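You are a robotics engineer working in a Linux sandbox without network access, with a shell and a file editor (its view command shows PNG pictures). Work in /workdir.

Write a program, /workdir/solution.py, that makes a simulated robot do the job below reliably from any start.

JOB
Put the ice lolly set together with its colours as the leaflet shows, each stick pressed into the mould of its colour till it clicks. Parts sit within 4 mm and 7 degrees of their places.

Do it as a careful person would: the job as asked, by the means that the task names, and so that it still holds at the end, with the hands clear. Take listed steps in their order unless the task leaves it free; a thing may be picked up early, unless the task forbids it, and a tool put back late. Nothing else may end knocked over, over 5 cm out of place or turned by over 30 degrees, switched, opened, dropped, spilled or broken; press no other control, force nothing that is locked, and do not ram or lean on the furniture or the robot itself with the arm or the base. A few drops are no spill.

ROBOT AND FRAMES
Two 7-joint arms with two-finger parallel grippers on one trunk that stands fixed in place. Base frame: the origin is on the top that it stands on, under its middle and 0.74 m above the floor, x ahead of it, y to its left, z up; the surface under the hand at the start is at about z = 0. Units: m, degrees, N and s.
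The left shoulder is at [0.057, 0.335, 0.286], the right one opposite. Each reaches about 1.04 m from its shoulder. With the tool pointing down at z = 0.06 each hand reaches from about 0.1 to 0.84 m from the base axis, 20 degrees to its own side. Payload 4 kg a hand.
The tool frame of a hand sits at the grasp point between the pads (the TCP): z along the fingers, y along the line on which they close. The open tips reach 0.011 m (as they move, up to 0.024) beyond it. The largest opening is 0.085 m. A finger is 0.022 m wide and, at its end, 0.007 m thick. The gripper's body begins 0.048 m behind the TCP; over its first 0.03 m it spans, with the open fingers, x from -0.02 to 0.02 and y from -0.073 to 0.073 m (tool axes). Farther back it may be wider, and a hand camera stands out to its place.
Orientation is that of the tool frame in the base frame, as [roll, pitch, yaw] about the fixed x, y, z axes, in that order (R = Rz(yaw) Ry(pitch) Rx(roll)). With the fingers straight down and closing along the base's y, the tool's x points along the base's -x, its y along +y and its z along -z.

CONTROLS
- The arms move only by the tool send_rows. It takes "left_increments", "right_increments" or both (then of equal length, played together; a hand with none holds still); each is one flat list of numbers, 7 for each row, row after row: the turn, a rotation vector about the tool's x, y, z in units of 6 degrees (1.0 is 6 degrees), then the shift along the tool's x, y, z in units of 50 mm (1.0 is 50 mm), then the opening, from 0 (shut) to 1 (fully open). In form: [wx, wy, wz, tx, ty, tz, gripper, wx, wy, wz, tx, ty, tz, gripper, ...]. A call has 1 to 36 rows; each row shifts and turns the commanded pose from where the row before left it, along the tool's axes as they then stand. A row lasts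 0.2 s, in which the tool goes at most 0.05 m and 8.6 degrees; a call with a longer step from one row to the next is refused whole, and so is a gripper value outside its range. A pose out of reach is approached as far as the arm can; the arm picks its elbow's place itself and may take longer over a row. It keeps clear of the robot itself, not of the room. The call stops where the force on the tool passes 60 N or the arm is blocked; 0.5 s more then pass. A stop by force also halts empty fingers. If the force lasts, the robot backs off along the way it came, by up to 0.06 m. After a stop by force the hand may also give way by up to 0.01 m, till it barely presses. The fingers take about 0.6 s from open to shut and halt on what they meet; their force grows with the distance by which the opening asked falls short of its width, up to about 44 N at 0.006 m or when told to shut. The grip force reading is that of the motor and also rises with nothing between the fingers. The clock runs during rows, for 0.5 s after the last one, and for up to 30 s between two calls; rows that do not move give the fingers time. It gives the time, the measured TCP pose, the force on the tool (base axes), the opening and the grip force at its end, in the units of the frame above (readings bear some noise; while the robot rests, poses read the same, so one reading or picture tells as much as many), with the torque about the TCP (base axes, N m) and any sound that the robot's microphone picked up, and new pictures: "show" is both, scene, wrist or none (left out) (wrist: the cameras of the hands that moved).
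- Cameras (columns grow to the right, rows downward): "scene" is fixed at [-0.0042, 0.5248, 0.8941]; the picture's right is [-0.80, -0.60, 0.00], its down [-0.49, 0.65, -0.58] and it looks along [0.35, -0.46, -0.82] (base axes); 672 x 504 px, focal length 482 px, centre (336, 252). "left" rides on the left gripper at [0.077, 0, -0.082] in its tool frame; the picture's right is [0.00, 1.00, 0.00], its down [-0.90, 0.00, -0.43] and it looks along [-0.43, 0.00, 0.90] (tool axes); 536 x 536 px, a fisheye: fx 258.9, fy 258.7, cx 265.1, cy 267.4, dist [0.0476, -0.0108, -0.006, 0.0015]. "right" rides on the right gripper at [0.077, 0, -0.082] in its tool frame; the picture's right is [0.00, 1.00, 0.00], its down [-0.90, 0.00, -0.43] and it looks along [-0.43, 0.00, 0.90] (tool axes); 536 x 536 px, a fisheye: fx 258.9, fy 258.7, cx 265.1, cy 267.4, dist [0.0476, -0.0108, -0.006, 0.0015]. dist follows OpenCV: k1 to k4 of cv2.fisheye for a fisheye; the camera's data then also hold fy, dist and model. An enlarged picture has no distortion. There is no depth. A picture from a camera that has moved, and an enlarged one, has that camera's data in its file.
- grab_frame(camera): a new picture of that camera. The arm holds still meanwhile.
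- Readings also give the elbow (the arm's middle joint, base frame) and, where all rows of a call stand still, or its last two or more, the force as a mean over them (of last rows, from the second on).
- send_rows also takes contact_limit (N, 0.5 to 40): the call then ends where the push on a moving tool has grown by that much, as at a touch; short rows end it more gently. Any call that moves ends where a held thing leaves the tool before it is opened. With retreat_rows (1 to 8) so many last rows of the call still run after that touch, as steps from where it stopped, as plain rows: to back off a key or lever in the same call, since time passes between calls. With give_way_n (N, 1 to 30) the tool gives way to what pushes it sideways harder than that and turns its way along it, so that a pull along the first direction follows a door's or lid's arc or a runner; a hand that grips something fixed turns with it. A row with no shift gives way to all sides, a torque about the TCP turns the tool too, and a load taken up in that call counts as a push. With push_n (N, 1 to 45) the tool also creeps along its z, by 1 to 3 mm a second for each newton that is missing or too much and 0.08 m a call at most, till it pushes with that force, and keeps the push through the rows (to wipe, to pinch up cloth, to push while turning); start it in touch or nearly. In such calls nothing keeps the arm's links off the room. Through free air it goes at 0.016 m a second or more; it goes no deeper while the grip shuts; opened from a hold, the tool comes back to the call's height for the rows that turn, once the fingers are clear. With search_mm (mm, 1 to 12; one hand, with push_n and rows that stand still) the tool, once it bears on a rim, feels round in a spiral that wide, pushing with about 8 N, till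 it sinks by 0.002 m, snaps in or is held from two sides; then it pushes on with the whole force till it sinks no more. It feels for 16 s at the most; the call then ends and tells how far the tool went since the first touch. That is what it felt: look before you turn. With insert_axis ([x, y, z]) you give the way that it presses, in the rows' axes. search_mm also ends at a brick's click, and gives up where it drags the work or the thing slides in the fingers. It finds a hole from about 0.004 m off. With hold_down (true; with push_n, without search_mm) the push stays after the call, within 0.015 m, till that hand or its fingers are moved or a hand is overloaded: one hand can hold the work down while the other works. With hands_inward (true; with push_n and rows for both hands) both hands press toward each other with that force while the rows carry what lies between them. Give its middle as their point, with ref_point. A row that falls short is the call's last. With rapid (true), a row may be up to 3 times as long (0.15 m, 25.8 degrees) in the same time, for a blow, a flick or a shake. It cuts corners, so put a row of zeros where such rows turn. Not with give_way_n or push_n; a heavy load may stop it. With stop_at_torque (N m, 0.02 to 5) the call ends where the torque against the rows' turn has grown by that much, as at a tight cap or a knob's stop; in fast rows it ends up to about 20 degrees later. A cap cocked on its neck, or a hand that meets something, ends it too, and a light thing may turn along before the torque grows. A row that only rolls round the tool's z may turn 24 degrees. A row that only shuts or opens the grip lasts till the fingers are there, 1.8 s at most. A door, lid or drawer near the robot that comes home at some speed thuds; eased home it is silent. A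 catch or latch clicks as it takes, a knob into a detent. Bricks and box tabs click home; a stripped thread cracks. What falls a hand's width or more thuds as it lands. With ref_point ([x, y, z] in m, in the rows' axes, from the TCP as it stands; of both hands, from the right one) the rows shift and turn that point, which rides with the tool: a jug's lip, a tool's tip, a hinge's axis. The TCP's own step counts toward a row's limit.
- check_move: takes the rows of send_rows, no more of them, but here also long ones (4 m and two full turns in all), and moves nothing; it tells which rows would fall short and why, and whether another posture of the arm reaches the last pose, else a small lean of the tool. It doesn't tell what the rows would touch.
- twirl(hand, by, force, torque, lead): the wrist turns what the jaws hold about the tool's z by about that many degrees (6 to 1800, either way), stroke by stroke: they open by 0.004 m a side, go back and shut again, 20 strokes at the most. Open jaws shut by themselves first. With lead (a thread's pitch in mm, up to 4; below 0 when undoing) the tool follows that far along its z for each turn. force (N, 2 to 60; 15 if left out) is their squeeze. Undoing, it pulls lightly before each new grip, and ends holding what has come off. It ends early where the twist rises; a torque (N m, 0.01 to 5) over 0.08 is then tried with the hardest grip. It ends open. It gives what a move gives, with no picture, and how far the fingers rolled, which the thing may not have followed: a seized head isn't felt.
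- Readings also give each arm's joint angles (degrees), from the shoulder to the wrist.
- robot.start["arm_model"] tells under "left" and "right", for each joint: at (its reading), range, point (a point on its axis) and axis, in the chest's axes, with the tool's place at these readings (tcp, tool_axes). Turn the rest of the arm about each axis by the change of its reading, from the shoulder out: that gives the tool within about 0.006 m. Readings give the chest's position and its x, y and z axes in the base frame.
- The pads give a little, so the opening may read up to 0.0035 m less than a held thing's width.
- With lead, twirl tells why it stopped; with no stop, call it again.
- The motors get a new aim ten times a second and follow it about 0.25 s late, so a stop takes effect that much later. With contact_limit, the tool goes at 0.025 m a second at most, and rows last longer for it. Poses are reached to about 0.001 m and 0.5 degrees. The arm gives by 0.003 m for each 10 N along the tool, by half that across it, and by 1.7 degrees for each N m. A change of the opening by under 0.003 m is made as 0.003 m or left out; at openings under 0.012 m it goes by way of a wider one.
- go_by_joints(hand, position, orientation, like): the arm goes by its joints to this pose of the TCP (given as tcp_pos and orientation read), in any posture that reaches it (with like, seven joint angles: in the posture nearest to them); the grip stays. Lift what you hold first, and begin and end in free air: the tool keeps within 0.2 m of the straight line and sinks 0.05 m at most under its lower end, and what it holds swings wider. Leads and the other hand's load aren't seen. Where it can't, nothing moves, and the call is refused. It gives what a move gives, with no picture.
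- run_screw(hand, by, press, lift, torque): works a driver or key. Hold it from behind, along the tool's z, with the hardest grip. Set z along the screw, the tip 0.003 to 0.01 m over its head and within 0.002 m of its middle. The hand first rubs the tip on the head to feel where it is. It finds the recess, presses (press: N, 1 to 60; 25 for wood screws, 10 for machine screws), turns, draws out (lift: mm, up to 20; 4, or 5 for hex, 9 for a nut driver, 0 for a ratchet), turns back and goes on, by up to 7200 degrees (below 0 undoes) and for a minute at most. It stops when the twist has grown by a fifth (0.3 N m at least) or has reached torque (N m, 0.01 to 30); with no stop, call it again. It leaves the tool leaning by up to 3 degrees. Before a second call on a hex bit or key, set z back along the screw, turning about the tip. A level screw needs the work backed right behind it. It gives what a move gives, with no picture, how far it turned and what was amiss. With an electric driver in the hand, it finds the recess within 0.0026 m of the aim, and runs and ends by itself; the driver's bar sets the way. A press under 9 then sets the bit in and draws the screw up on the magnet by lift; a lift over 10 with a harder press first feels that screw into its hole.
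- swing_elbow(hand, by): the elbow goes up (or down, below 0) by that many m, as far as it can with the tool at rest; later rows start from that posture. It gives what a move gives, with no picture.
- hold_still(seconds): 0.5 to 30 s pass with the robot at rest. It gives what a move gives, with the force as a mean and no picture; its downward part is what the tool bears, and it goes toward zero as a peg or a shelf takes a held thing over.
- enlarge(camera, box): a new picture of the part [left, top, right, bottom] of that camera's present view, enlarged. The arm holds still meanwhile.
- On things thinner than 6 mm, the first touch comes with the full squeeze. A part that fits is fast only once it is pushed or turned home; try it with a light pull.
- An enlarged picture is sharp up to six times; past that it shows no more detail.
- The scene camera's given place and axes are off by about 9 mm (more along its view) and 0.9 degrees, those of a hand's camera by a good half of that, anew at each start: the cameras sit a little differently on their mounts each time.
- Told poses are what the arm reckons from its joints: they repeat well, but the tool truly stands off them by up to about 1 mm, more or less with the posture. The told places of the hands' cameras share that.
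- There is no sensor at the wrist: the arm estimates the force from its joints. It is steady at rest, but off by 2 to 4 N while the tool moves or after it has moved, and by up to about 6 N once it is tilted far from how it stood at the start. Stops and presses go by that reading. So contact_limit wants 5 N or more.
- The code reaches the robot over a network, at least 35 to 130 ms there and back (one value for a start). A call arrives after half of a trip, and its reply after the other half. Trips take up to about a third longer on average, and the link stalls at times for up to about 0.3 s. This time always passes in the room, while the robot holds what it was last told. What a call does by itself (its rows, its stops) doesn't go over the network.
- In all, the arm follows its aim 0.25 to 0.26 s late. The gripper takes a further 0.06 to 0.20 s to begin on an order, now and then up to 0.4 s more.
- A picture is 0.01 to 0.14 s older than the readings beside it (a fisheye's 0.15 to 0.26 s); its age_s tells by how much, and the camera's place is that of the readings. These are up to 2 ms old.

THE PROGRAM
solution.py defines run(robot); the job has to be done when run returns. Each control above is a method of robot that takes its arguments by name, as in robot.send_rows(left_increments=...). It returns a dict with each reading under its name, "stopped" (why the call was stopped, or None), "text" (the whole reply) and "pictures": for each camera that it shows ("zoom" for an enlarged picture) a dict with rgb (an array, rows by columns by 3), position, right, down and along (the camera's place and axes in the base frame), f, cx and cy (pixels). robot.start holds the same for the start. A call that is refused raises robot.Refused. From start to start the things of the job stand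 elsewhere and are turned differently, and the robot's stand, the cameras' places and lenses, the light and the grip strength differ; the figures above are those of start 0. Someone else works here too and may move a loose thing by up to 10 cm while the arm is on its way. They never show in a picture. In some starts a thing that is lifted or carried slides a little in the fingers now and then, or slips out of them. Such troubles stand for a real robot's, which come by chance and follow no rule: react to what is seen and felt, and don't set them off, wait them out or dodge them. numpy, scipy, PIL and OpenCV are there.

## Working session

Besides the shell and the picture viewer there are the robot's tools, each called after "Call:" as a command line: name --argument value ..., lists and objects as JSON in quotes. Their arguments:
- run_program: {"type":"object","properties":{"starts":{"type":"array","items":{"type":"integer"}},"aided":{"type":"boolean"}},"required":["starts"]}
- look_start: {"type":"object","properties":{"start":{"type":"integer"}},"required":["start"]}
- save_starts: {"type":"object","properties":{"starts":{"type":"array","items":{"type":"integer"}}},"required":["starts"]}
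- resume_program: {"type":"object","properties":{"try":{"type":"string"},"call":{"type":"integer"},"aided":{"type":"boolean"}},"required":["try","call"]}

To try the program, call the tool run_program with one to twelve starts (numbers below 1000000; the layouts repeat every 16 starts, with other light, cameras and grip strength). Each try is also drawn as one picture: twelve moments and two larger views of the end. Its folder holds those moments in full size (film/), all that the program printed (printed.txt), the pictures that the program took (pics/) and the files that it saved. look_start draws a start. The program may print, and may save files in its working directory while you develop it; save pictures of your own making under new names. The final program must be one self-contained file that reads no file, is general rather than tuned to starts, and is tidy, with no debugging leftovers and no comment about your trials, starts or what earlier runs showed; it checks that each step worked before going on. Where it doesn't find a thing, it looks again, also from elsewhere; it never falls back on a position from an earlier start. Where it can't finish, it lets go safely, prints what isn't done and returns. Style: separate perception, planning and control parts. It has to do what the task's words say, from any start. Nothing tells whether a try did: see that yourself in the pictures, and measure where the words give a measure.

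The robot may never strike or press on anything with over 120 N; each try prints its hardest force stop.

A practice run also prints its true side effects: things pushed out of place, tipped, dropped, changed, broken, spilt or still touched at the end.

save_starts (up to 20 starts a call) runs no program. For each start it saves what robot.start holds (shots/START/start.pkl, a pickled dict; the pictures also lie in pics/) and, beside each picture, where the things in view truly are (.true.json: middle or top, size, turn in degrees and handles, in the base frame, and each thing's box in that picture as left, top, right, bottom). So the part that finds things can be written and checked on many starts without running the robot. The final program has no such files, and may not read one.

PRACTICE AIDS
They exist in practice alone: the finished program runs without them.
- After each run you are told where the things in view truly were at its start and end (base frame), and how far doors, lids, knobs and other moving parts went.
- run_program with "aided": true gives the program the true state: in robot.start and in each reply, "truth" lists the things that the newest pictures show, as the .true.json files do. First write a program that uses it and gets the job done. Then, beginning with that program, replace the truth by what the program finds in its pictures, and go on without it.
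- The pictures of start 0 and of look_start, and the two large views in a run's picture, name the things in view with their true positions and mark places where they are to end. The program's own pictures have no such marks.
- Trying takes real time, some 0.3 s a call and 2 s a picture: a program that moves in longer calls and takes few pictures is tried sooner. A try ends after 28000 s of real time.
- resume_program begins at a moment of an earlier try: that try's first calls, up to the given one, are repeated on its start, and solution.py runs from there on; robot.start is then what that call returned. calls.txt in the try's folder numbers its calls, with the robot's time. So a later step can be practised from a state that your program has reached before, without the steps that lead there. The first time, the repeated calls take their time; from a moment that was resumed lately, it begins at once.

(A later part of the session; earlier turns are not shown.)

Call:
run_program --starts '[48,58,60,61,62,63,64,65,66,67,68,74]'

```text
start 48: the program ran to its end; ended at 994 s after 748 calls; force stops 0; side effects: none; picture: runs/026_start48/film.png
truly, at the start (base frame, m): lolly stand base middle [0.321, 0.125, 0.008], turned -105.0 degrees; stand end middle [0.471, 0.056, 0.028], turned -3.0 degrees; stand end middle [0.471, 0.185, 0.028], turned 16.0 degrees; mould rack middle [0.32, -0.218, 0.014], turned -92.0 degrees; red lolly mould middle [0.274, 0.368, 0.04], turned -70.0 degrees; orange lolly mould middle [0.383, 0.509, 0.04], turned 22.0 degrees; yellow lolly mould middle [0.289, 0.492, 0.04], turned -119.0 degrees; green lolly mould middle [0.537, 0.265, 0.04], turned -167.0 degrees; blue lolly mould middle [0.467, 0.476, 0.04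], turned -29.0 degrees; purple lolly mould middle [0.402, 0.385, 0.04], turned -117.0 degrees; red lolly stick middle [0.585, 0.101, 0.018], turned -147.0 degrees; orange lolly stick middle [0.205, -0.151, 0.018], turned -54.0 degrees; yellow lolly stick middle [0.443, -0.35, 0.018], turned -126.0 degrees; green lolly stick middle [0.504, -0.05, 0.018], turned -124.0 degrees; blue lolly stick middle [0.594, -0.303, 0.018], turned -159.0 degrees; purple lolly stick middle [0.591, -0.151, 0.018], turned 67.0 degrees
truly, at the end (base frame, m): lolly stand base middle [0.322, 0.126, 0.008], turned -105.0 degrees; stand end middle [0.293, 0.018, 0.033], turned 75.0 degrees; stand end middle [0.352, 0.234, 0.033], turned -105.0 degrees; mould rack middle [0.322, 0.126, 0.065], turned -105.0 degrees; red lolly mould middle [0.373, 0.18, 0.045], turned -106.0 degrees; orange lolly mould middle [0.355, 0.118, 0.045], turned 75.0 degrees; yellow lolly mould middle [0.337, 0.054, 0.045], turned 75.0 degrees; green lolly mould middle [0.308, 0.199, 0.046], turned -105.0 degrees; blue lolly mould middle [0.291, 0.134, 0.045], turned -106.0 degrees; purple lolly mould middle [0.274, 0.069, 0.045], turned -105.0 degrees; red lolly stick middle [0.373, 0.18, 0.075], turned 75.0 degrees; orange lolly stick middle [0.354, 0.118, 0.075], turned 75.0 degrees; yellow lolly stick middle [0.337, 0.054, 0.075], turned 74.0 degrees; green lolly stick middle [0.308, 0.198, 0.076], turned 74.0 degrees; blue lolly stick middle [0.291, 0.134, 0.075], turned 75.0 degrees; purple lolly stick middle [0.273, 0.07, 0.076], turned 75.0 degrees
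The set is put together.

start 58: the program ran to its end; ended at 1117 s after 726 calls; force stops 0; side effects: none; picture: runs/026_start58/film.png
truly, at the start (base frame, m): lolly stand base middle [0.228, 0.18, 0.008], turned -98.0 degrees; stand end middle [0.459, 0.366, 0.028], turned 145.0 degrees; stand end middle [0.343, 0.084, 0.028], turned 7.0 degrees; mould rack middle [0.195, -0.133, 0.014], turned 120.0 degrees; red lolly mould middle [0.365, 0.527, 0.04], turned 68.0 degrees; orange lolly mould middle [0.476, 0.543, 0.04], turned 175.0 degrees; yellow lolly mould middle [0.358, 0.243, 0.04], turned 102.0 degrees; green lolly mould middle [0.523, 0.462, 0.04], turned -19.0 degrees; blue lolly mould middle [0.565, 0.275, 0.04], turned 71.0 degrees; purple lolly mould middle [0.482, 0.218, 0.04], turned 104.0 degrees; red lolly stick middle [0.562, -0.073, 0.018], turned 159.0 degrees; orange lolly stick middle [0.405, -0.23, 0.018], turned -117.0 degrees; yellow lolly stick middle [0.508, -0.242, 0.018], turned 130.0 degrees; green lolly stick middle [0.425, 0.048, 0.018], turned 7.0 degrees; blue lolly stick middle [0.545, 0.067, 0.018], turned 74.0 degrees; purple lolly stick middle [0.663, -0.157, 0.018], turned 95.0 degrees
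truly, at the end (base frame, m): lolly stand base middle [0.229, 0.18, 0.008], turned -98.0 degrees; stand end middle [0.244, 0.291, 0.033], turned 82.0 degrees; stand end middle [0.212, 0.069, 0.033], turned 82.0 degrees; mould rack middle [0.227, 0.179, 0.065], turned 82.0 degrees; red lolly mould middle [0.27, 0.24, 0.045], turned -99.0 degrees; orange lolly mould middle [0.259, 0.174, 0.045], turned 81.0 degrees; yellow lolly mould middle [0.249, 0.108, 0.045], turned 81.0 degrees; green lolly mould middle [0.204, 0.25, 0.045], turned -98.0 degrees; blue lolly mould middle [0.194, 0.184, 0.045], turned 81.0 degrees; purple lolly mould middle [0.184, 0.118, 0.045], turned 82.0 degrees; red lolly stick middle [0.27, 0.24, 0.075], turned 81.0 degrees; orange lolly stick middle [0.259, 0.174, 0.075], turned 81.0 degrees; yellow lolly stick middle [0.249, 0.108, 0.075], turned 82.0 degrees; green lolly stick middle [0.204, 0.25, 0.075], turned -97.0 degrees; blue lolly stick middle [0.194, 0.184, 0.075], turned 81.0 degrees; purple lolly stick middle [0.184, 0.118, 0.075], turned 82.0 degrees
The set is put together.

start 60: the program ran to its end; ended at 1895 s after 1189 calls; force stops 0; side effects: none; picture: runs/026_start60/film.png
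truly, at the start (base frame, m): lolly stand base middle [0.364, -0.109, 0.008], turned 128.0 degrees; stand end middle [0.169, 0.244, 0.028], turned -65.0 degrees; stand end middle [0.148, 0.094, 0.028], turned 175.0 degrees; mould rack middle [0.668, -0.148, 0.014], turned -113.0 degrees; red lolly mould middle [0.096, -0.068, 0.04], turned -143.0 degrees; orange lolly mould middle [-0.035, 0.187, 0.04], turned 96.0 degrees; yellow lolly mould middle [0.4, 0.071, 0.04], turned -174.0 degrees; green lolly mould middle [0.088, 0.104, 0.04], turned -138.0 degrees; blue lolly mould middle [0.044, 0.214, 0.04], turned -170.0 degrees; purple lolly mould middle [0.19, -0.049, 0.04], turned 121.0 degrees; red lolly stick middle [0.793, 0.077, 0.018], turned -37.0 degrees; orange lolly stick middle [0.612, 0.234, 0.018], turned -104.0 degrees; yellow lolly stick middle [0.334, 0.211, 0.018], turned -142.0 degrees; green lolly stick middle [0.736, 0.304, 0.018], turned -178.0 degrees; blue lolly stick middle [0.487, 0.175, 0.018], turned -146.0 degrees; purple lolly stick middle [0.567, 0.04, 0.018], turned -96.0 degrees
truly, at the end (base frame, m): lolly stand base middle [0.368, -0.107, 0.008], turned 129.0 degrees; stand end middle [0.298, -0.02, 0.033], turned -51.0 degrees; stand end middle [0.438, -0.195, 0.033], turned 129.0 degrees; mould rack middle [0.368, -0.108, 0.065], turned -51.0 degrees; red lolly mould middle [0.353, -0.035, 0.045], turned -51.0 degrees; orange lolly mould middle [0.394, -0.087, 0.045], turned -51.0 degrees; yellow lolly mould middle [0.435, -0.138, 0.045], turned 129.0 degrees; green lolly mould middle [0.301, -0.077, 0.045], turned 129.0 degrees; blue lolly mould middle [0.343, -0.128, 0.045], turned -51.0 degrees; purple lolly mould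 middle [0.383, -0.18, 0.045], turned 129.0 degrees; red lolly stick middle [0.353, -0.035, 0.075], turned 128.0 degrees; orange lolly stick middle [0.394, -0.087, 0.075], turned 129.0 degrees; yellow lolly stick middle [0.435, -0.138, 0.075], turned 129.0 degrees; green lolly stick middle [0.301, -0.077, 0.075], turned 129.0 degrees; blue lolly stick middle [0.343, -0.128, 0.075], turned 129.0 degrees; purple lolly stick middle [0.383, -0.18, 0.075], turned 130.0 degrees
Looking everything over: a part has come out of its place.
Trying again: the rack is not where it was.
Trying again: the purple stick did not go home.
Trying again: the rack is not where it was.
Trying again: the purple stick did not go home.
The set is put together.

start 61: the program ran to its end; ended at 951 s after 653 calls; force stops 0; side effects: none; picture: runs/026_start61/film.png
truly, at the start (base frame, m): lolly stand base middle [0.283, 0.059, 0.008], turned -87.0 degrees; stand end middle [0.629, 0.378, 0.028], turned -177.0 degrees; stand end middle [0.532, -0.023, 0.028], turned -177.0 degrees; mould rack middle [0.209, -0.259, 0.014], turned -89.0 degrees; red lolly mould middle [0.454, 0.328, 0.04], turned -23.0 degrees; orange lolly mould middle [0.42, 0.427, 0.04], turned -52.0 degrees; yellow lolly mould middle [0.343, 0.267, 0.04], turned -97.0 degrees; green lolly mould middle [0.581, 0.499, 0.04], turned 18.0 degrees; blue lolly mould middle [0.412, 0.506, 0.04], turned 31.0 degrees; purple lolly mould middle [0.54, 0.283, 0.04], turned -89.0 degrees; red lolly stick middle [0.499, -0.277, 0.052], turned -90.0 degrees; orange lolly stick middle [0.584, -0.32, 0.018], turned 44.0 degrees; yellow lolly stick middle [0.573, -0.205, 0.018], turned 12.0 degrees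; green lolly stick middle [0.435, 0.208, 0.018], turned 64.0 degrees; blue lolly stick middle [0.421, -0.01, 0.018], turned -104.0 degrees; purple lolly stick middle [0.336, -0.269, 0.018], turned -42.0 degrees
truly, at the end (base frame, m): lolly stand base middle [0.283, 0.059, 0.008], turned -87.0 degrees; stand end middle [0.277, 0.171, 0.033], turned 93.0 degrees; stand end middle [0.288, -0.053, 0.033], turned 92.0 degrees; mould rack middle [0.283, 0.059, 0.065], turned -87.0 degrees; red lolly mould middle [0.312, 0.128, 0.045], turned -87.0 degrees; orange lolly mould middle [0.315, 0.06, 0.045], turned -87.0 degrees; yellow lolly mould middle [0.32, -0.006, 0.045], turned -87.0 degrees; green lolly mould middle [0.247, 0.124, 0.045], turned -87.0 degrees; blue lolly mould middle [0.25, 0.057, 0.045], turned -86.0 degrees; purple lolly mould middle [0.253, -0.008, 0.045], turned -87.0 degrees; red lolly stick middle [0.312, 0.128, 0.075], turned -88.0 degrees; orange lolly stick middle [0.315, 0.06, 0.075], turned 92.0 degrees; yellow lolly stick middle [0.32, -0.006, 0.075], turned 93.0 degrees; green lolly stick middle [0.247, 0.124, 0.075], turned 92.0 degrees; blue lolly stick middle [0.25, 0.057, 0.075], turned -87.0 degrees; purple lolly stick middle [0.253, -0.008, 0.075], turned -88.0 degrees
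The set is put together.

start 62: the program ran to its end; ended at 1102 s after 730 calls; force stops 0; side effects: none; picture: runs/026_start62/film.png
truly, at the start (base frame, m): lolly stand base middle [0.25, 0.122, 0.008], turned -8.0 degrees; stand end middle [0.284, 0.309, 0.028], turned -99.0 degrees; stand end middle [0.472, 0.181, 0.028], turned 147.0 degrees; mould rack middle [0.227, -0.253, 0.014], turned 79.0 degrees; red lolly mould middle [0.493, 0.31, 0.04], turned 47.0 degrees; orange lolly mould middle [0.199, 0.337, 0.04], turned -66.0 degrees; yellow lolly mould middle [0.383, 0.269, 0.04], turned 135.0 degrees; green lolly mould middle [0.298, 0.391, 0.04], turned 20.0 degrees; blue lolly mould middle [0.558, 0.188, 0.04], turned -93.0 degrees; purple lolly mould middle [0.538, 0.413, 0.04], turned -125.0 degrees; red lolly stick middle [0.573, -0.191, 0.018], turned 35.0 degrees; orange lolly stick middle [0.562, -0.123, 0.018], turned 14.0 degrees; yellow lolly stick middle [0.37, -0.059, 0.018], turned 105.0 degrees; green lolly stick middle [0.463, -0.355, 0.018], turned 116.0 degrees; blue lolly stick middle [0.556, -0.303, 0.018], turned 1.0 degrees; purple lolly stick middle [0.469, 0.058, 0.018], turned 137.0 degrees
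truly, at the end (base frame, m): lolly stand base middle [0.25, 0.122, 0.008], turned -8.0 degrees; stand end middle [0.138, 0.137, 0.033], turned 173.0 degrees; stand end middle [0.361, 0.108, 0.033], turned 173.0 degrees; mould rack middle [0.249, 0.123, 0.065], turned 173.0 degrees; red lolly mould middle [0.312, 0.081, 0.045], turned -7.0 degrees; orange lolly mould middle [0.245, 0.089, 0.045], turned -8.0 degrees; yellow lolly mould middle [0.181, 0.099, 0.045], turned 173.0 degrees; green lolly mould middle [0.32, 0.146, 0.045], turned -7.0 degrees; blue lolly mould middle [0.255, 0.156, 0.045], turned 173.0 degrees; purple lolly mould middle [0.187, 0.165, 0.045], turned 173.0 degrees; red lolly stick middle [0.311, 0.081, 0.075], turned 173.0 degrees; orange lolly stick middle [0.245, 0.089, 0.075], turned -8.0 degrees; yellow lolly stick middle [0.181, 0.099, 0.075], turned -7.0 degrees; green lolly stick middle [0.32, 0.146, 0.075], turned 173.0 degrees; blue lolly stick middle [0.254, 0.156, 0.075], turned 173.0 degrees; purple lolly stick middle [0.187, 0.165, 0.075], turned 172.0 degrees
Trying again: the second end cannot go in as it is held.
Trying again: the rack is not where it was.
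The set is put together.

start 63: the program ran to its end; ended at 1085 s after 719 calls; force stops 0; side effects: none; picture: runs/026_start63/film.png
truly, at the start (base frame, m): lolly stand base middle [0.181, 0.131, 0.008], turned -75.0 degrees; stand end middle [0.494, -0.042, 0.028], turned -105.0 degrees; stand end middle [0.419, 0.205, 0.028], turned 14.0 degrees; mould rack middle [0.15, -0.13, 0.014], turned -4.0 degrees; red lolly mould middle [0.429, 0.441, 0.04], turned 117.0 degrees; orange lolly mould middle [0.241, 0.335, 0.04], turned -4.0 degrees; yellow lolly mould middle [0.473, 0.081, 0.04], turned 108.0 degrees; green lolly mould middle [0.543, 0.368, 0.04], turned 173.0 degrees; blue lolly mould middle [0.568, 0.072, 0.04], turned -128.0 degrees; purple lolly mould middle [0.515, 0.235, 0.04], turned 8.0 degrees; red lolly stick middle [0.349, -0.31, 0.018], turned -37.0 degrees; orange lolly stick middle [0.265, -0.293, 0.018], turned 2.0 degrees; yellow lolly stick middle [0.331, -0.007, 0.018], turned -17.0 degrees; green lolly stick middle [0.499, -0.133, 0.052], turned -90.0 degrees; blue lolly stick middle [0.624, -0.303, 0.018], turned -106.0 degrees; purple lolly stick middle [0.627, -0.243, 0.018], turned 30.0 degrees
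truly, at the end (base frame, m): lolly stand base middle [0.182, 0.131, 0.008], turned -75.0 degrees; stand end middle [0.211, 0.023, 0.033], turned -75.0 degrees; stand end middle [0.153, 0.24, 0.033], turned 105.0 degrees; mould rack middle [0.182, 0.131, 0.065], turned -75.0 degrees; red lolly mould middle [0.197, 0.205, 0.045], turned 105.0 degrees; orange lolly mould middle [0.214, 0.14, 0.045], turned -75.0 degrees; yellow lolly mould middle [0.232, 0.077, 0.045], turned 105.0 degrees; green lolly mould middle [0.133, 0.185, 0.045], turned 105.0 degrees; blue lolly mould middle [0.151, 0.122, 0.045], turned -75.0 degrees; purple lolly mould middle [0.168, 0.057, 0.045], turned -75.0 degrees; red lolly stick middle [0.197, 0.205, 0.075], turned -75.0 degrees; orange lolly stick middle [0.214, 0.14, 0.075], turned 105.0 degrees; yellow lolly stick middle [0.232, 0.077, 0.075], turned -74.0 degrees; green lolly stick middle [0.133, 0.185, 0.075], turned 104.0 degrees; blue lolly stick middle [0.151, 0.122, 0.075], turned 105.0 degrees; purple lolly stick middle [0.168, 0.057, 0.075], turned -75.0 degrees
Looking everything over: the yellow stick slipped out of the left hand.
The set is put together.

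start 64: the program ran to its end; ended at 1132 s after 754 calls; force stops 0; side effects: none; picture: runs/026_start64/film.png
truly, at the start (base frame, m): lolly stand base middle [0.321, 0.125, 0.008], turned -105.0 degrees; stand end middle [0.471, 0.056, 0.028], turned -3.0 degrees; stand end middle [0.471, 0.185, 0.028], turned 16.0 degrees; mould rack middle [0.32, -0.218, 0.014], turned -92.0 degrees; red lolly mould middle [0.274, 0.368, 0.04], turned -70.0 degrees; orange lolly mould middle [0.383, 0.509, 0.04], turned 22.0 degrees; yellow lolly mould middle [0.289, 0.492, 0.04], turned -119.0 degrees; green lolly mould middle [0.537, 0.265, 0.04], turned -167.0 degrees; blue lolly mould middle [0.467, 0.476, 0.04], turned -29.0 degrees; purple lolly mould middle [0.402, 0.385, 0.04], turned -117.0 degrees; red lolly stick middle [0.585, 0.101, 0.018], turned -147.0 degrees; orange lolly stick middle [0.205, -0.151, 0.018], turned -54.0 degrees; yellow lolly stick middle [0.443, -0.35, 0.018], turned -126.0 degrees; green lolly stick middle [0.504, -0.05, 0.018], turned -124.0 degrees; blue lolly stick middle [0.594, -0.303, 0.018], turned -159.0 degrees; purple lolly stick middle [0.591, -0.151, 0.018], turned 67.0 degrees
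truly, at the end (base frame, m): lolly stand base middle [0.322, 0.126, 0.008], turned -105.0 degrees; stand end middle [0.292, 0.018, 0.033], turned 75.0 degrees; stand end middle [0.35, 0.234, 0.033], turned 75.0 degrees; mould rack middle [0.321, 0.127, 0.065], turned 75.0 degrees; red lolly mould middle [0.37, 0.183, 0.045], turned -105.0 degrees; orange lolly mould middle [0.353, 0.119, 0.045], turned -105.0 degrees; yellow lolly mould middle [0.336, 0.055, 0.045], turned 75.0 degrees; green lolly mould middle [0.306, 0.2, 0.045], turned 75.0 degrees; blue lolly mould middle [0.289, 0.136, 0.045], turned -105.0 degrees; purple lolly mould middle [0.271, 0.072, 0.045], turned -105.0 degrees; red lolly stick middle [0.37, 0.183, 0.075], turned -105.0 degrees; orange lolly stick middle [0.353, 0.119, 0.075], turned -105.0 degrees; yellow lolly stick middle [0.336, 0.055, 0.075], turned 74.0 degrees; green lolly stick middle [0.306, 0.2, 0.075], turned 76.0 degrees; blue lolly stick middle [0.289, 0.136, 0.075], turned 75.0 degrees; purple lolly stick middle [0.271, 0.072, 0.075], turned 75.0 degrees
Trying again: the left hand missed the rack.
Trying again: the left hand missed the rack.
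Trying again: the right hand missed the rack.
The set is put together.

start 65: the program ran to its end; ended at 1374 s after 874 calls; force stops 0; side effects: none; picture: runs/026_start65/film.png
truly, at the start (base frame, m): lolly stand base middle [0.36, 0.243, 0.008], turned -4.0 degrees; stand end middle [0.315, 0.374, 0.028], turned -58.0 degrees; stand end middle [0.497, 0.096, 0.028], turned 53.0 degrees; mould rack middle [0.154, -0.061, 0.014], turned -84.0 degrees; red lolly mould middle [0.577, 0.553, 0.04], turned -163.0 degrees; orange lolly mould middle [0.455, 0.522, 0.04], turned 113.0 degrees; yellow lolly mould middle [0.194, 0.472, 0.04], turned 112.0 degrees; green lolly mould middle [0.325, 0.505, 0.04], turned -53.0 degrees; blue lolly mould middle [0.54, 0.342, 0.04], turned 5.0 degrees; purple lolly mould middle [0.354, 0.566, 0.04], turned 12.0 degrees; red lolly stick middle [0.326, 0.101, 0.018], turned 61.0 degrees; orange lolly stick middle [0.278, -0.205, 0.018], turned -176.0 degrees; yellow lolly stick middle [0.463, 0.029, 0.018], turned 114.0 degrees; green lolly stick middle [0.305, 0.003, 0.018], turned -179.0 degrees; blue lolly stick middle [0.585, -0.16, 0.018], turned 102.0 degrees; purple lolly stick middle [0.358, -0.14, 0.018], turned 174.0 degrees
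truly, at the end (base frame, m): lolly stand base middle [0.361, 0.243, 0.008], turned -4.0 degrees; stand end middle [0.249, 0.252, 0.033], turned -4.0 degrees; stand end middle [0.473, 0.235, 0.033], turned -4.0 degrees; mould rack middle [0.361, 0.244, 0.065], turned -4.0 degrees; red lolly mould middle [0.425, 0.206, 0.045], turned 176.0 degrees; orange lolly mould middle [0.359, 0.211, 0.045], turned -4.0 degrees; yellow lolly mould middle [0.292, 0.217, 0.045], turned -4.0 degrees; green lolly mould middle [0.43, 0.272, 0.045], turned 176.0 degrees; blue lolly mould middle [0.364, 0.277, 0.045], turned -4.0 degrees; purple lolly mould middle [0.297, 0.283, 0.045], turned -4.0 degrees; red lolly stick middle [0.425, 0.206, 0.075], turned 175.0 degrees; orange lolly stick middle [0.359, 0.211, 0.075], turned -5.0 degrees; yellow lolly stick middle [0.292, 0.217, 0.075], turned 176.0 degrees; green lolly stick middle [0.43, 0.272, 0.075], turned 176.0 degrees; blue lolly stick middle [0.364, 0.277, 0.075], turned 176.0 degrees; purple lolly stick middle [0.297, 0.283, 0.075], turned 175.0 degrees
Looking everything over: the first end slipped out of the right hand.
Trying again: the first end does not lie as it seemed.
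Trying again: the first end does not lie as it seemed.
Trying again: the first end does not lie as it seemed.
Trying again: it is unclear how the orange stick sits in the left hand.
Trying again: it is unclear how the orange stick sits in the left hand.
Trying again: it is unclear how the orange stick sits in the left hand.
Trying again: the orange stick does not sit in its place.
The set is put together.

start 66: the program ran to its end; ended at 1157 s after 764 calls; force stops 0; side effects: none; picture: runs/026_start66/film.png
truly, at the start (base frame, m): lolly stand base middle [0.311, 0.02, 0.008], turned -90.0 degrees; stand end middle [0.339, 0.327, 0.028], turned 132.0 degrees; stand end middle [0.537, 0.043, 0.028], turned 52.0 degrees; mould rack middle [0.254, -0.257, 0.014], turned 18.0 degrees; red lolly mould middle [0.156, 0.092, 0.04], turned 117.0 degrees; orange lolly mould middle [0.424, 0.367, 0.04], turned -5.0 degrees; yellow lolly mould middle [0.462, 0.091, 0.04], turned 99.0 degrees; green lolly mould middle [0.556, 0.15, 0.04], turned 142.0 degrees; blue lolly mould middle [0.59, -0.068, 0.04], turned -89.0 degrees; purple lolly mould middle [0.453, 0.313, 0.04], turned 81.0 degrees; red lolly stick middle [0.571, -0.278, 0.018], turned 130.0 degrees; orange lolly stick middle [0.593, -0.385, 0.018], turned -41.0 degrees; yellow lolly stick middle [0.58, -0.163, 0.018], turned -166.0 degrees; green lolly stick middle [0.437, -0.06, 0.018], turned -139.0 degrees; blue lolly stick middle [0.394, -0.407, 0.018], turned 124.0 degrees; purple lolly stick middle [0.441, -0.255, 0.052], turned -90.0 degrees
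truly, at the end (base frame, m): lolly stand base middle [0.311, 0.021, 0.008], turned -90.0 degrees; stand end middle [0.31, 0.133, 0.033], turned 90.0 degrees; stand end middle [0.312, -0.091, 0.033], turned 90.0 degrees; mould rack middle [0.312, 0.02, 0.065], turned -90.0 degrees; red lolly mould middle [0.345, 0.086, 0.045], turned 90.0 degrees; orange lolly mould middle [0.344, 0.02, 0.045], turned -90.0 degrees; yellow lolly mould middle [0.346, -0.046, 0.045], turned 90.0 degrees; green lolly mould middle [0.277, 0.087, 0.045], turned 90.0 degrees; blue lolly mould middle [0.279, 0.019, 0.045], turned -90.0 degrees; purple lolly mould middle [0.279, -0.045, 0.045], turned 91.0 degrees; red lolly stick middle [0.345, 0.086, 0.075], turned 90.0 degrees; orange lolly stick middle [0.344, 0.02, 0.075], turned 90.0 degrees; yellow lolly stick middle [0.346, -0.046, 0.075], turned 90.0 degrees; green lolly stick middle [0.277, 0.087, 0.075], turned -90.0 degrees; blue lolly stick middle [0.279, 0.019, 0.075], turned 90.0 degrees; purple lolly stick middle [0.279, -0.045, 0.075], turned -90.0 degrees
Trying again: the rack is not where it was.
Looking everything over: the green stick slipped out of the right hand.
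The set is put together.

start 67: the program ran to its end; ended at 1046 s after 721 calls; force stops 0; side effects: none; picture: runs/026_start67/film.png
truly, at the start (base frame, m): lolly stand base middle [0.319, 0.091, 0.008], turned -85.0 degrees; stand end middle [0.468, 0.206, 0.028], turned 122.0 degrees; stand end middle [0.47, 0.092, 0.028], turned 148.0 degrees; mould rack middle [0.266, -0.225, 0.014], turned 72.0 degrees; red lolly mould middle [0.249, 0.349, 0.04], turned -112.0 degrees; orange lolly mould middle [0.461, 0.354, 0.04], turned 180.0 degrees; yellow lolly mould middle [0.473, -0.006, 0.04], turned -30.0 degrees; green lolly mould middle [0.528, 0.394, 0.04], turned 22.0 degrees; blue lolly mould middle [0.367, 0.305, 0.04], turned -3.0 degrees; purple lolly mould middle [0.399, 0.42, 0.04], turned 45.0 degrees; red lolly stick middle [0.418, -0.374, 0.018], turned -166.0 degrees; orange lolly stick middle [0.57, -0.085, 0.018], turned 174.0 degrees; yellow lolly stick middle [0.701, -0.214, 0.018], turned -90.0 degrees; green lolly stick middle [0.571, -0.227, 0.018], turned -20.0 degrees; blue lolly stick middle [0.531, -0.34, 0.018], turned 78.0 degrees; purple lolly stick middle [0.573, 0.151, 0.018], turned -151.0 degrees
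truly, at the end (base frame, m): lolly stand base middle [0.319, 0.091, 0.008], turned -85.0 degrees; stand end middle [0.308, 0.203, 0.033], turned 95.0 degrees; stand end middle [0.329, -0.02, 0.033], turned 95.0 degrees; mould rack middle [0.318, 0.092, 0.065], turned 95.0 degrees; red lolly mould middle [0.344, 0.161, 0.045], turned -85.0 degrees; orange lolly mould middle [0.35, 0.094, 0.045], turned 95.0 degrees; yellow lolly mould middle [0.356, 0.028, 0.045], turned -85.0 degrees; green lolly mould middle [0.279, 0.154, 0.045], turned -85.0 degrees; blue lolly mould middle [0.285, 0.088, 0.045], turned -85.0 degrees; purple lolly mould middle [0.29, 0.024, 0.045], turned -85.0 degrees; red lolly stick middle [0.344, 0.161, 0.075], turned 96.0 degrees; orange lolly stick middle [0.35, 0.094, 0.075], turned 96.0 degrees; yellow lolly stick middle [0.356, 0.028, 0.075], turned 96.0 degrees; green lolly stick middle [0.279, 0.154, 0.075], turned 96.0 degrees; blue lolly stick middle [0.285, 0.088, 0.075], turned 96.0 degrees; purple lolly stick middle [0.29, 0.024, 0.075], turned -84.0 degrees
Trying again: the rack is not where it was.
The set is put together.

start 68: the program ran to its end; ended at 1912 s after 1264 calls; force stops 0; side effects: none; picture: runs/026_start68/film.png
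truly, at the start (base frame, m): lolly stand base middle [0.303, -0.083, 0.008], turned 177.0 degrees; stand end middle [0.494, 0.221, 0.028], turned -85.0 degrees; stand end middle [0.35, 0.191, 0.028], turned -37.0 degrees; mould rack middle [0.674, -0.126, 0.014], turned -115.0 degrees; red lolly mould middle [0.11, 0.056, 0.04], turned 169.0 degrees; orange lolly mould middle [0.086, 0.141, 0.04], turned 128.0 degrees; yellow lolly mould middle [0.235, 0.224, 0.04], turned 151.0 degrees; green lolly mould middle [0.193, 0.045, 0.04], turned -37.0 degrees; blue lolly mould middle [0.295, 0.106, 0.04], turned -175.0 degrees; purple lolly mould middle [0.047, 0.223, 0.04], turned -164.0 degrees; red lolly stick middle [0.664, 0.259, 0.018], turned 63.0 degrees; orange lolly stick middle [0.803, 0.083, 0.018], turned 170.0 degrees; yellow lolly stick middle [0.817, 0.146, 0.018], turned -135.0 degrees; green lolly stick middle [0.583, 0.149, 0.052], turned 0.0 degrees; blue lolly stick middle [0.431, 0.113, 0.018], turned -176.0 degrees; purple lolly stick middle [0.772, 0.244, 0.018], turned -49.0 degrees
truly, at the end (base frame, m): lolly stand base middle [0.31, -0.083, 0.008], turned 178.0 degrees; stand end middle [0.423, -0.088, 0.033], turned 178.0 degrees; stand end middle [0.199, -0.08, 0.033], turned -2.0 degrees; mould rack middle [0.312, -0.085, 0.065], turned 178.0 degrees; red lolly mould middle [0.247, -0.05, 0.045], turned 178.0 degrees; orange lolly mould middle [0.313, -0.052, 0.045], turned 178.0 degrees; yellow lolly mould middle [0.379, -0.054, 0.045], turned -2.0 degrees; green lolly mould middle [0.245, -0.116, 0.045], turned -2.0 degrees; blue lolly mould middle [0.311, -0.118, 0.045], turned 178.0 degrees; purple lolly mould middle [0.376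, -0.121, 0.045], turned 178.0 degrees; red lolly stick middle [0.247, -0.05, 0.075], turned 178.0 degrees; orange lolly stick middle [0.313, -0.052, 0.075], turned -2.0 degrees; yellow lolly stick middle [0.379, -0.054, 0.075], turned 178.0 degrees; green lolly stick middle [0.245, -0.116, 0.075], turned -2.0 degrees; blue lolly stick middle [0.311, -0.118, 0.075], turned 177.0 degrees; purple lolly stick middle [0.376, -0.121, 0.075], turned -2.0 degrees
Trying again: the green mould is not where it was.
Looking everything over: the purple mould slipped out of the right hand.
Trying again: the orange stick needs another grip.
Looking everything over: the blue stick slipped out of the left hand.
Trying again: the purple stick did not go home.
Trying again: the purple stick did not go home.
The set is put together.

start 74: the program ran to its end; ended at 1173 s after 770 calls; force stops 0; side effects: none; picture: runs/026_start74/film.png
truly, at the start (base frame, m): lolly stand base middle [0.228, 0.18, 0.008], turned -98.0 degrees; stand end middle [0.459, 0.366, 0.028], turned 145.0 degrees; stand end middle [0.343, 0.084, 0.028], turned 7.0 degrees; mould rack middle [0.195, -0.133, 0.014], turned 120.0 degrees; red lolly mould middle [0.365, 0.527, 0.04], turned 68.0 degrees; orange lolly mould middle [0.476, 0.543, 0.04], turned 175.0 degrees; yellow lolly mould middle [0.358, 0.243, 0.04], turned 102.0 degrees; green lolly mould middle [0.523, 0.462, 0.04], turned -19.0 degrees; blue lolly mould middle [0.565, 0.275, 0.04], turned 71.0 degrees; purple lolly mould middle [0.482, 0.218, 0.04], turned 104.0 degrees; red lolly stick middle [0.562, -0.073, 0.018], turned 159.0 degrees; orange lolly stick middle [0.405, -0.23, 0.018], turned -117.0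 degrees; yellow lolly stick middle [0.508, -0.242, 0.018], turned 130.0 degrees; green lolly stick middle [0.425, 0.048, 0.018], turned 7.0 degrees; blue lolly stick middle [0.545, 0.067, 0.018], turned 74.0 degrees; purple lolly stick middle [0.663, -0.157, 0.018], turned 95.0 degrees
truly, at the end (base frame, m): lolly stand base middle [0.229, 0.18, 0.008], turned -98.0 degrees; stand end middle [0.244, 0.292, 0.033], turned 82.0 degrees; mould rack middle [0.228, 0.181, 0.065], turned 82.0 degrees; red lolly mould middle [0.27, 0.242, 0.045], turned -98.0 degrees; orange lolly mould middle [0.259, 0.176, 0.045], turned 82.0 degrees; yellow lolly mould middle [0.252, 0.11, 0.045], turned 82.0 degrees; green lolly mould middle [0.205, 0.252, 0.045], turned -98.0 degrees; blue lolly mould middle [0.196, 0.186, 0.045], turned 82.0 degrees; purple lolly mould middle [0.186, 0.119, 0.045], turned 82.0 degrees; red lolly stick middle [0.27, 0.242, 0.075], turned 82.0 degrees; orange lolly stick middle [0.259, 0.176, 0.075], turned 82.0 degrees; yellow lolly stick middle [0.252, 0.11, 0.075], turned 82.0 degrees; green lolly stick middle [0.205, 0.251, 0.075], turned 82.0 degrees; blue lolly stick middle [0.195, 0.186, 0.075], turned 82.0 degrees; purple lolly stick middle [0.186, 0.119, 0.075], turned 82.0 degrees
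Trying again: the red mould cannot go in as it is held.
Looking everything over: the red stick slipped out of the left hand.
The set is put together.
```

```bash
cd /workdir; python dev/stays.py 026; grep -n -B9 -A3 "missed the rack" runs/026_start64/log.txt | cut -c1-175; grep -n "PRINT" runs/026_start6[08]/log.txt | cut -c1-150
```

```text
026_start48 aflet v210/212 q0.76 d1 block v212/212 q0.84 d1
026_start58 aflet v212/212 q0.78 d3 block v211/212 q0.81 d2
026_start60 aflet v281/291 q0.86 d5 block v291/291 q0.78 d2
026_start61 aflet v204/204 q0.73 d3 block v204/204 q0.91 d1
026_start62 aflet v218/218 q0.78 d2 block v216/218 q0.86 d2
026_start63 aflet v201/213 q0.71 d2 block v203/213 q0.79 d1
026_start64 aflet v217/219 q0.76 d2 block v219/219 q0.81 d1
026_start65 aflet v274/274 q0.76 d3 block v273/274 q0.88 d1
026_start66 aflet v229/229 q0.77 d4 block v229/229 q0.90 d0
026_start67 aflet v214/214 q0.78 d4 block v214/214 q0.89 d1
026_start68 aflet v272/273 q0.74 d1 block v265/273 q0.75 d3
026_start74 aflet v233/233 q0.80 d2 block v232/233 q0.85 d1
51-  182   inserted True [ 0.3  0.2 -0.4]
52-  185    refit base v32 q0.88 f0.85 n359 (322.1 125.4 0.1|0.1 -0.0 -105.1) shift [-0.   0.7  0.1 -0.1 -0.1 -0.1 -0.2] 
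53-  185    seated first end v32 q0.78 f0.84 n180 (293.2 18.1 4.3|-0.1 0.0 -105.0) shift [ 0.4  0.8 -0.7  0.1  0.1  0.1 -0.1] 
54-  185    seated first end v32 q0.78 f0.85 n178 (293.7 18.0 3.6|0.2 0.0 -105.0) shift [ 0.7  0.7 -1.4 -0.  -0.2  0.1  0. ] 
55-  185 PLAN #95 rack ('1.0', 'left p0 lean0 pen0', None, 'left p0 lean0 pen0') 0.1s
56-  201    refit rack v33 q0.90 f0.88 n465 (319.0 -217.8 0.5|0.0 0.1 88.1) shift [-1.2  0.6  0.5 -0.1  0.   0.1 -0.2] 
57-  204    DOUBT rack v34 q0.27 f0.17 n526 (314.0 -222.9 0.8|0.0 0.1 88.6) shift [-5.  -5.1  0.3  0.   0.   0.5 -0.1] 
58-  204    refit rack v34 q0.39 f0.39 n983 (319.0 -217.8 0.5|0.0 0.1 88.1) shift [ 0.   0.   0.5 -0.1  0.   0.  -0.2] 
59-  209    #107 send l {'contact_limit': 6.0} [ 318.7 -218.2   32.1] F [-1.3  2.1 -0.3] w33.6 
60:  212 PRINT Trying again: the left hand missed the rack.
61-  212 PLAN #110 rack ('1.3', 'left p0 lean0 pen0', None, 'left p0 lean0 pen0') 0.0s
62-  224    refit rack v35 q0.55 f0.49 n464 (314.6 -223.3 1.1|-0.0 -0.1 88.6) shift [-4.4 -5.5  1.1  0.1 -0.   0.5 -0.4] 
63-  227    refit rack v36 q0.57 f0.50 n983 (314.3 -223.2 1.2|-0.0 -0.0 88.7) shift [-0.2  0.1  1.2  0.  -0.   0.1 -0.6] 
64-  233    #121 send l {'contact_limit': 6.0} [ 315.  -223.2   33.5] F [0.2 0.1 0.7] w34.1 
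65:  237 PRINT Trying again: the left hand missed the rack.
66-  237 PLAN #124 rack ('1.6', 'right p0 lean0 pen0', None, 'right p0 lean0 pen0') 0.0s
67-  251    refit rack v37 q0.59 f0.51 n462 (316.0 -223.8 0.8|0.0 -0.0 88.3) shift [ 1.6 -0.6  0.8  0.  -0.  -0.3 -0.4] 
68-  254    refit rack v38 q0.60 f0.52 n976 (316.0 -223.6 1.1|-0.0 -0.0 88.4) shift [ 0.   0.2  1.1  0.  -0.   0.  -0.6] 
69-  258    #134 send r {'contact_limit': 6.0} [ 316.2 -223.4   33.5] F [ 0.9 -0.1  0.7] w34.1 
70:  262 PRINT Trying again: the right hand missed the rack.
71-  262 LOCATE rack
72-  262  look_at [ 320. -220.    0.]
73-  275    best rack v40 q0.97 f0.98 n800 (317.5 -156.9 0.5|-0.0 -0.0 88.5) shift [ 1.5  0.8  0.5  0.  -0.   1.8 -0.1] 
runs/026_start60/log.txt:213:  741 PRINT Looking everything over: a part has come out of its place.
runs/026_start60/log.txt:381: 1192 PRINT Trying again: the rack is not where it was.
runs/026_start60/log.txt:451: 1422 PRINT Trying again: the purple stick did not go home.
runs/026_start60/log.txt:458: 1423 PRINT Trying again: the rack is not where it was.
runs/026_start60/log.txt:537: 1673 PRINT Trying again: the purple stick did not go home.
runs/026_start60/log.txt:602: 1894 PRINT The set is put together.
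runs/026_start68/log.txt:112:  344 PRINT Trying again: the green mould is not where it was.
runs/026_start68/log.txt:165:  515 PRINT Looking everything over: the purple mould slipped out of the right hand.
runs/026_start68/log.txt:209:  625 PRINT Trying again: the orange stick needs another grip.
runs/026_start68/log.txt:290:  914 PRINT Looking everything over: the blue stick slipped out of the left hand.
runs/026_start68/log.txt:428: 1337 PRINT Trying again: the purple stick did not go home.
runs/026_start68/log.txt:496: 1553 PRINT Trying again: the purple stick did not go home.
runs/026_start68/log.txt:594: 1912 PRINT The set is put together.
```

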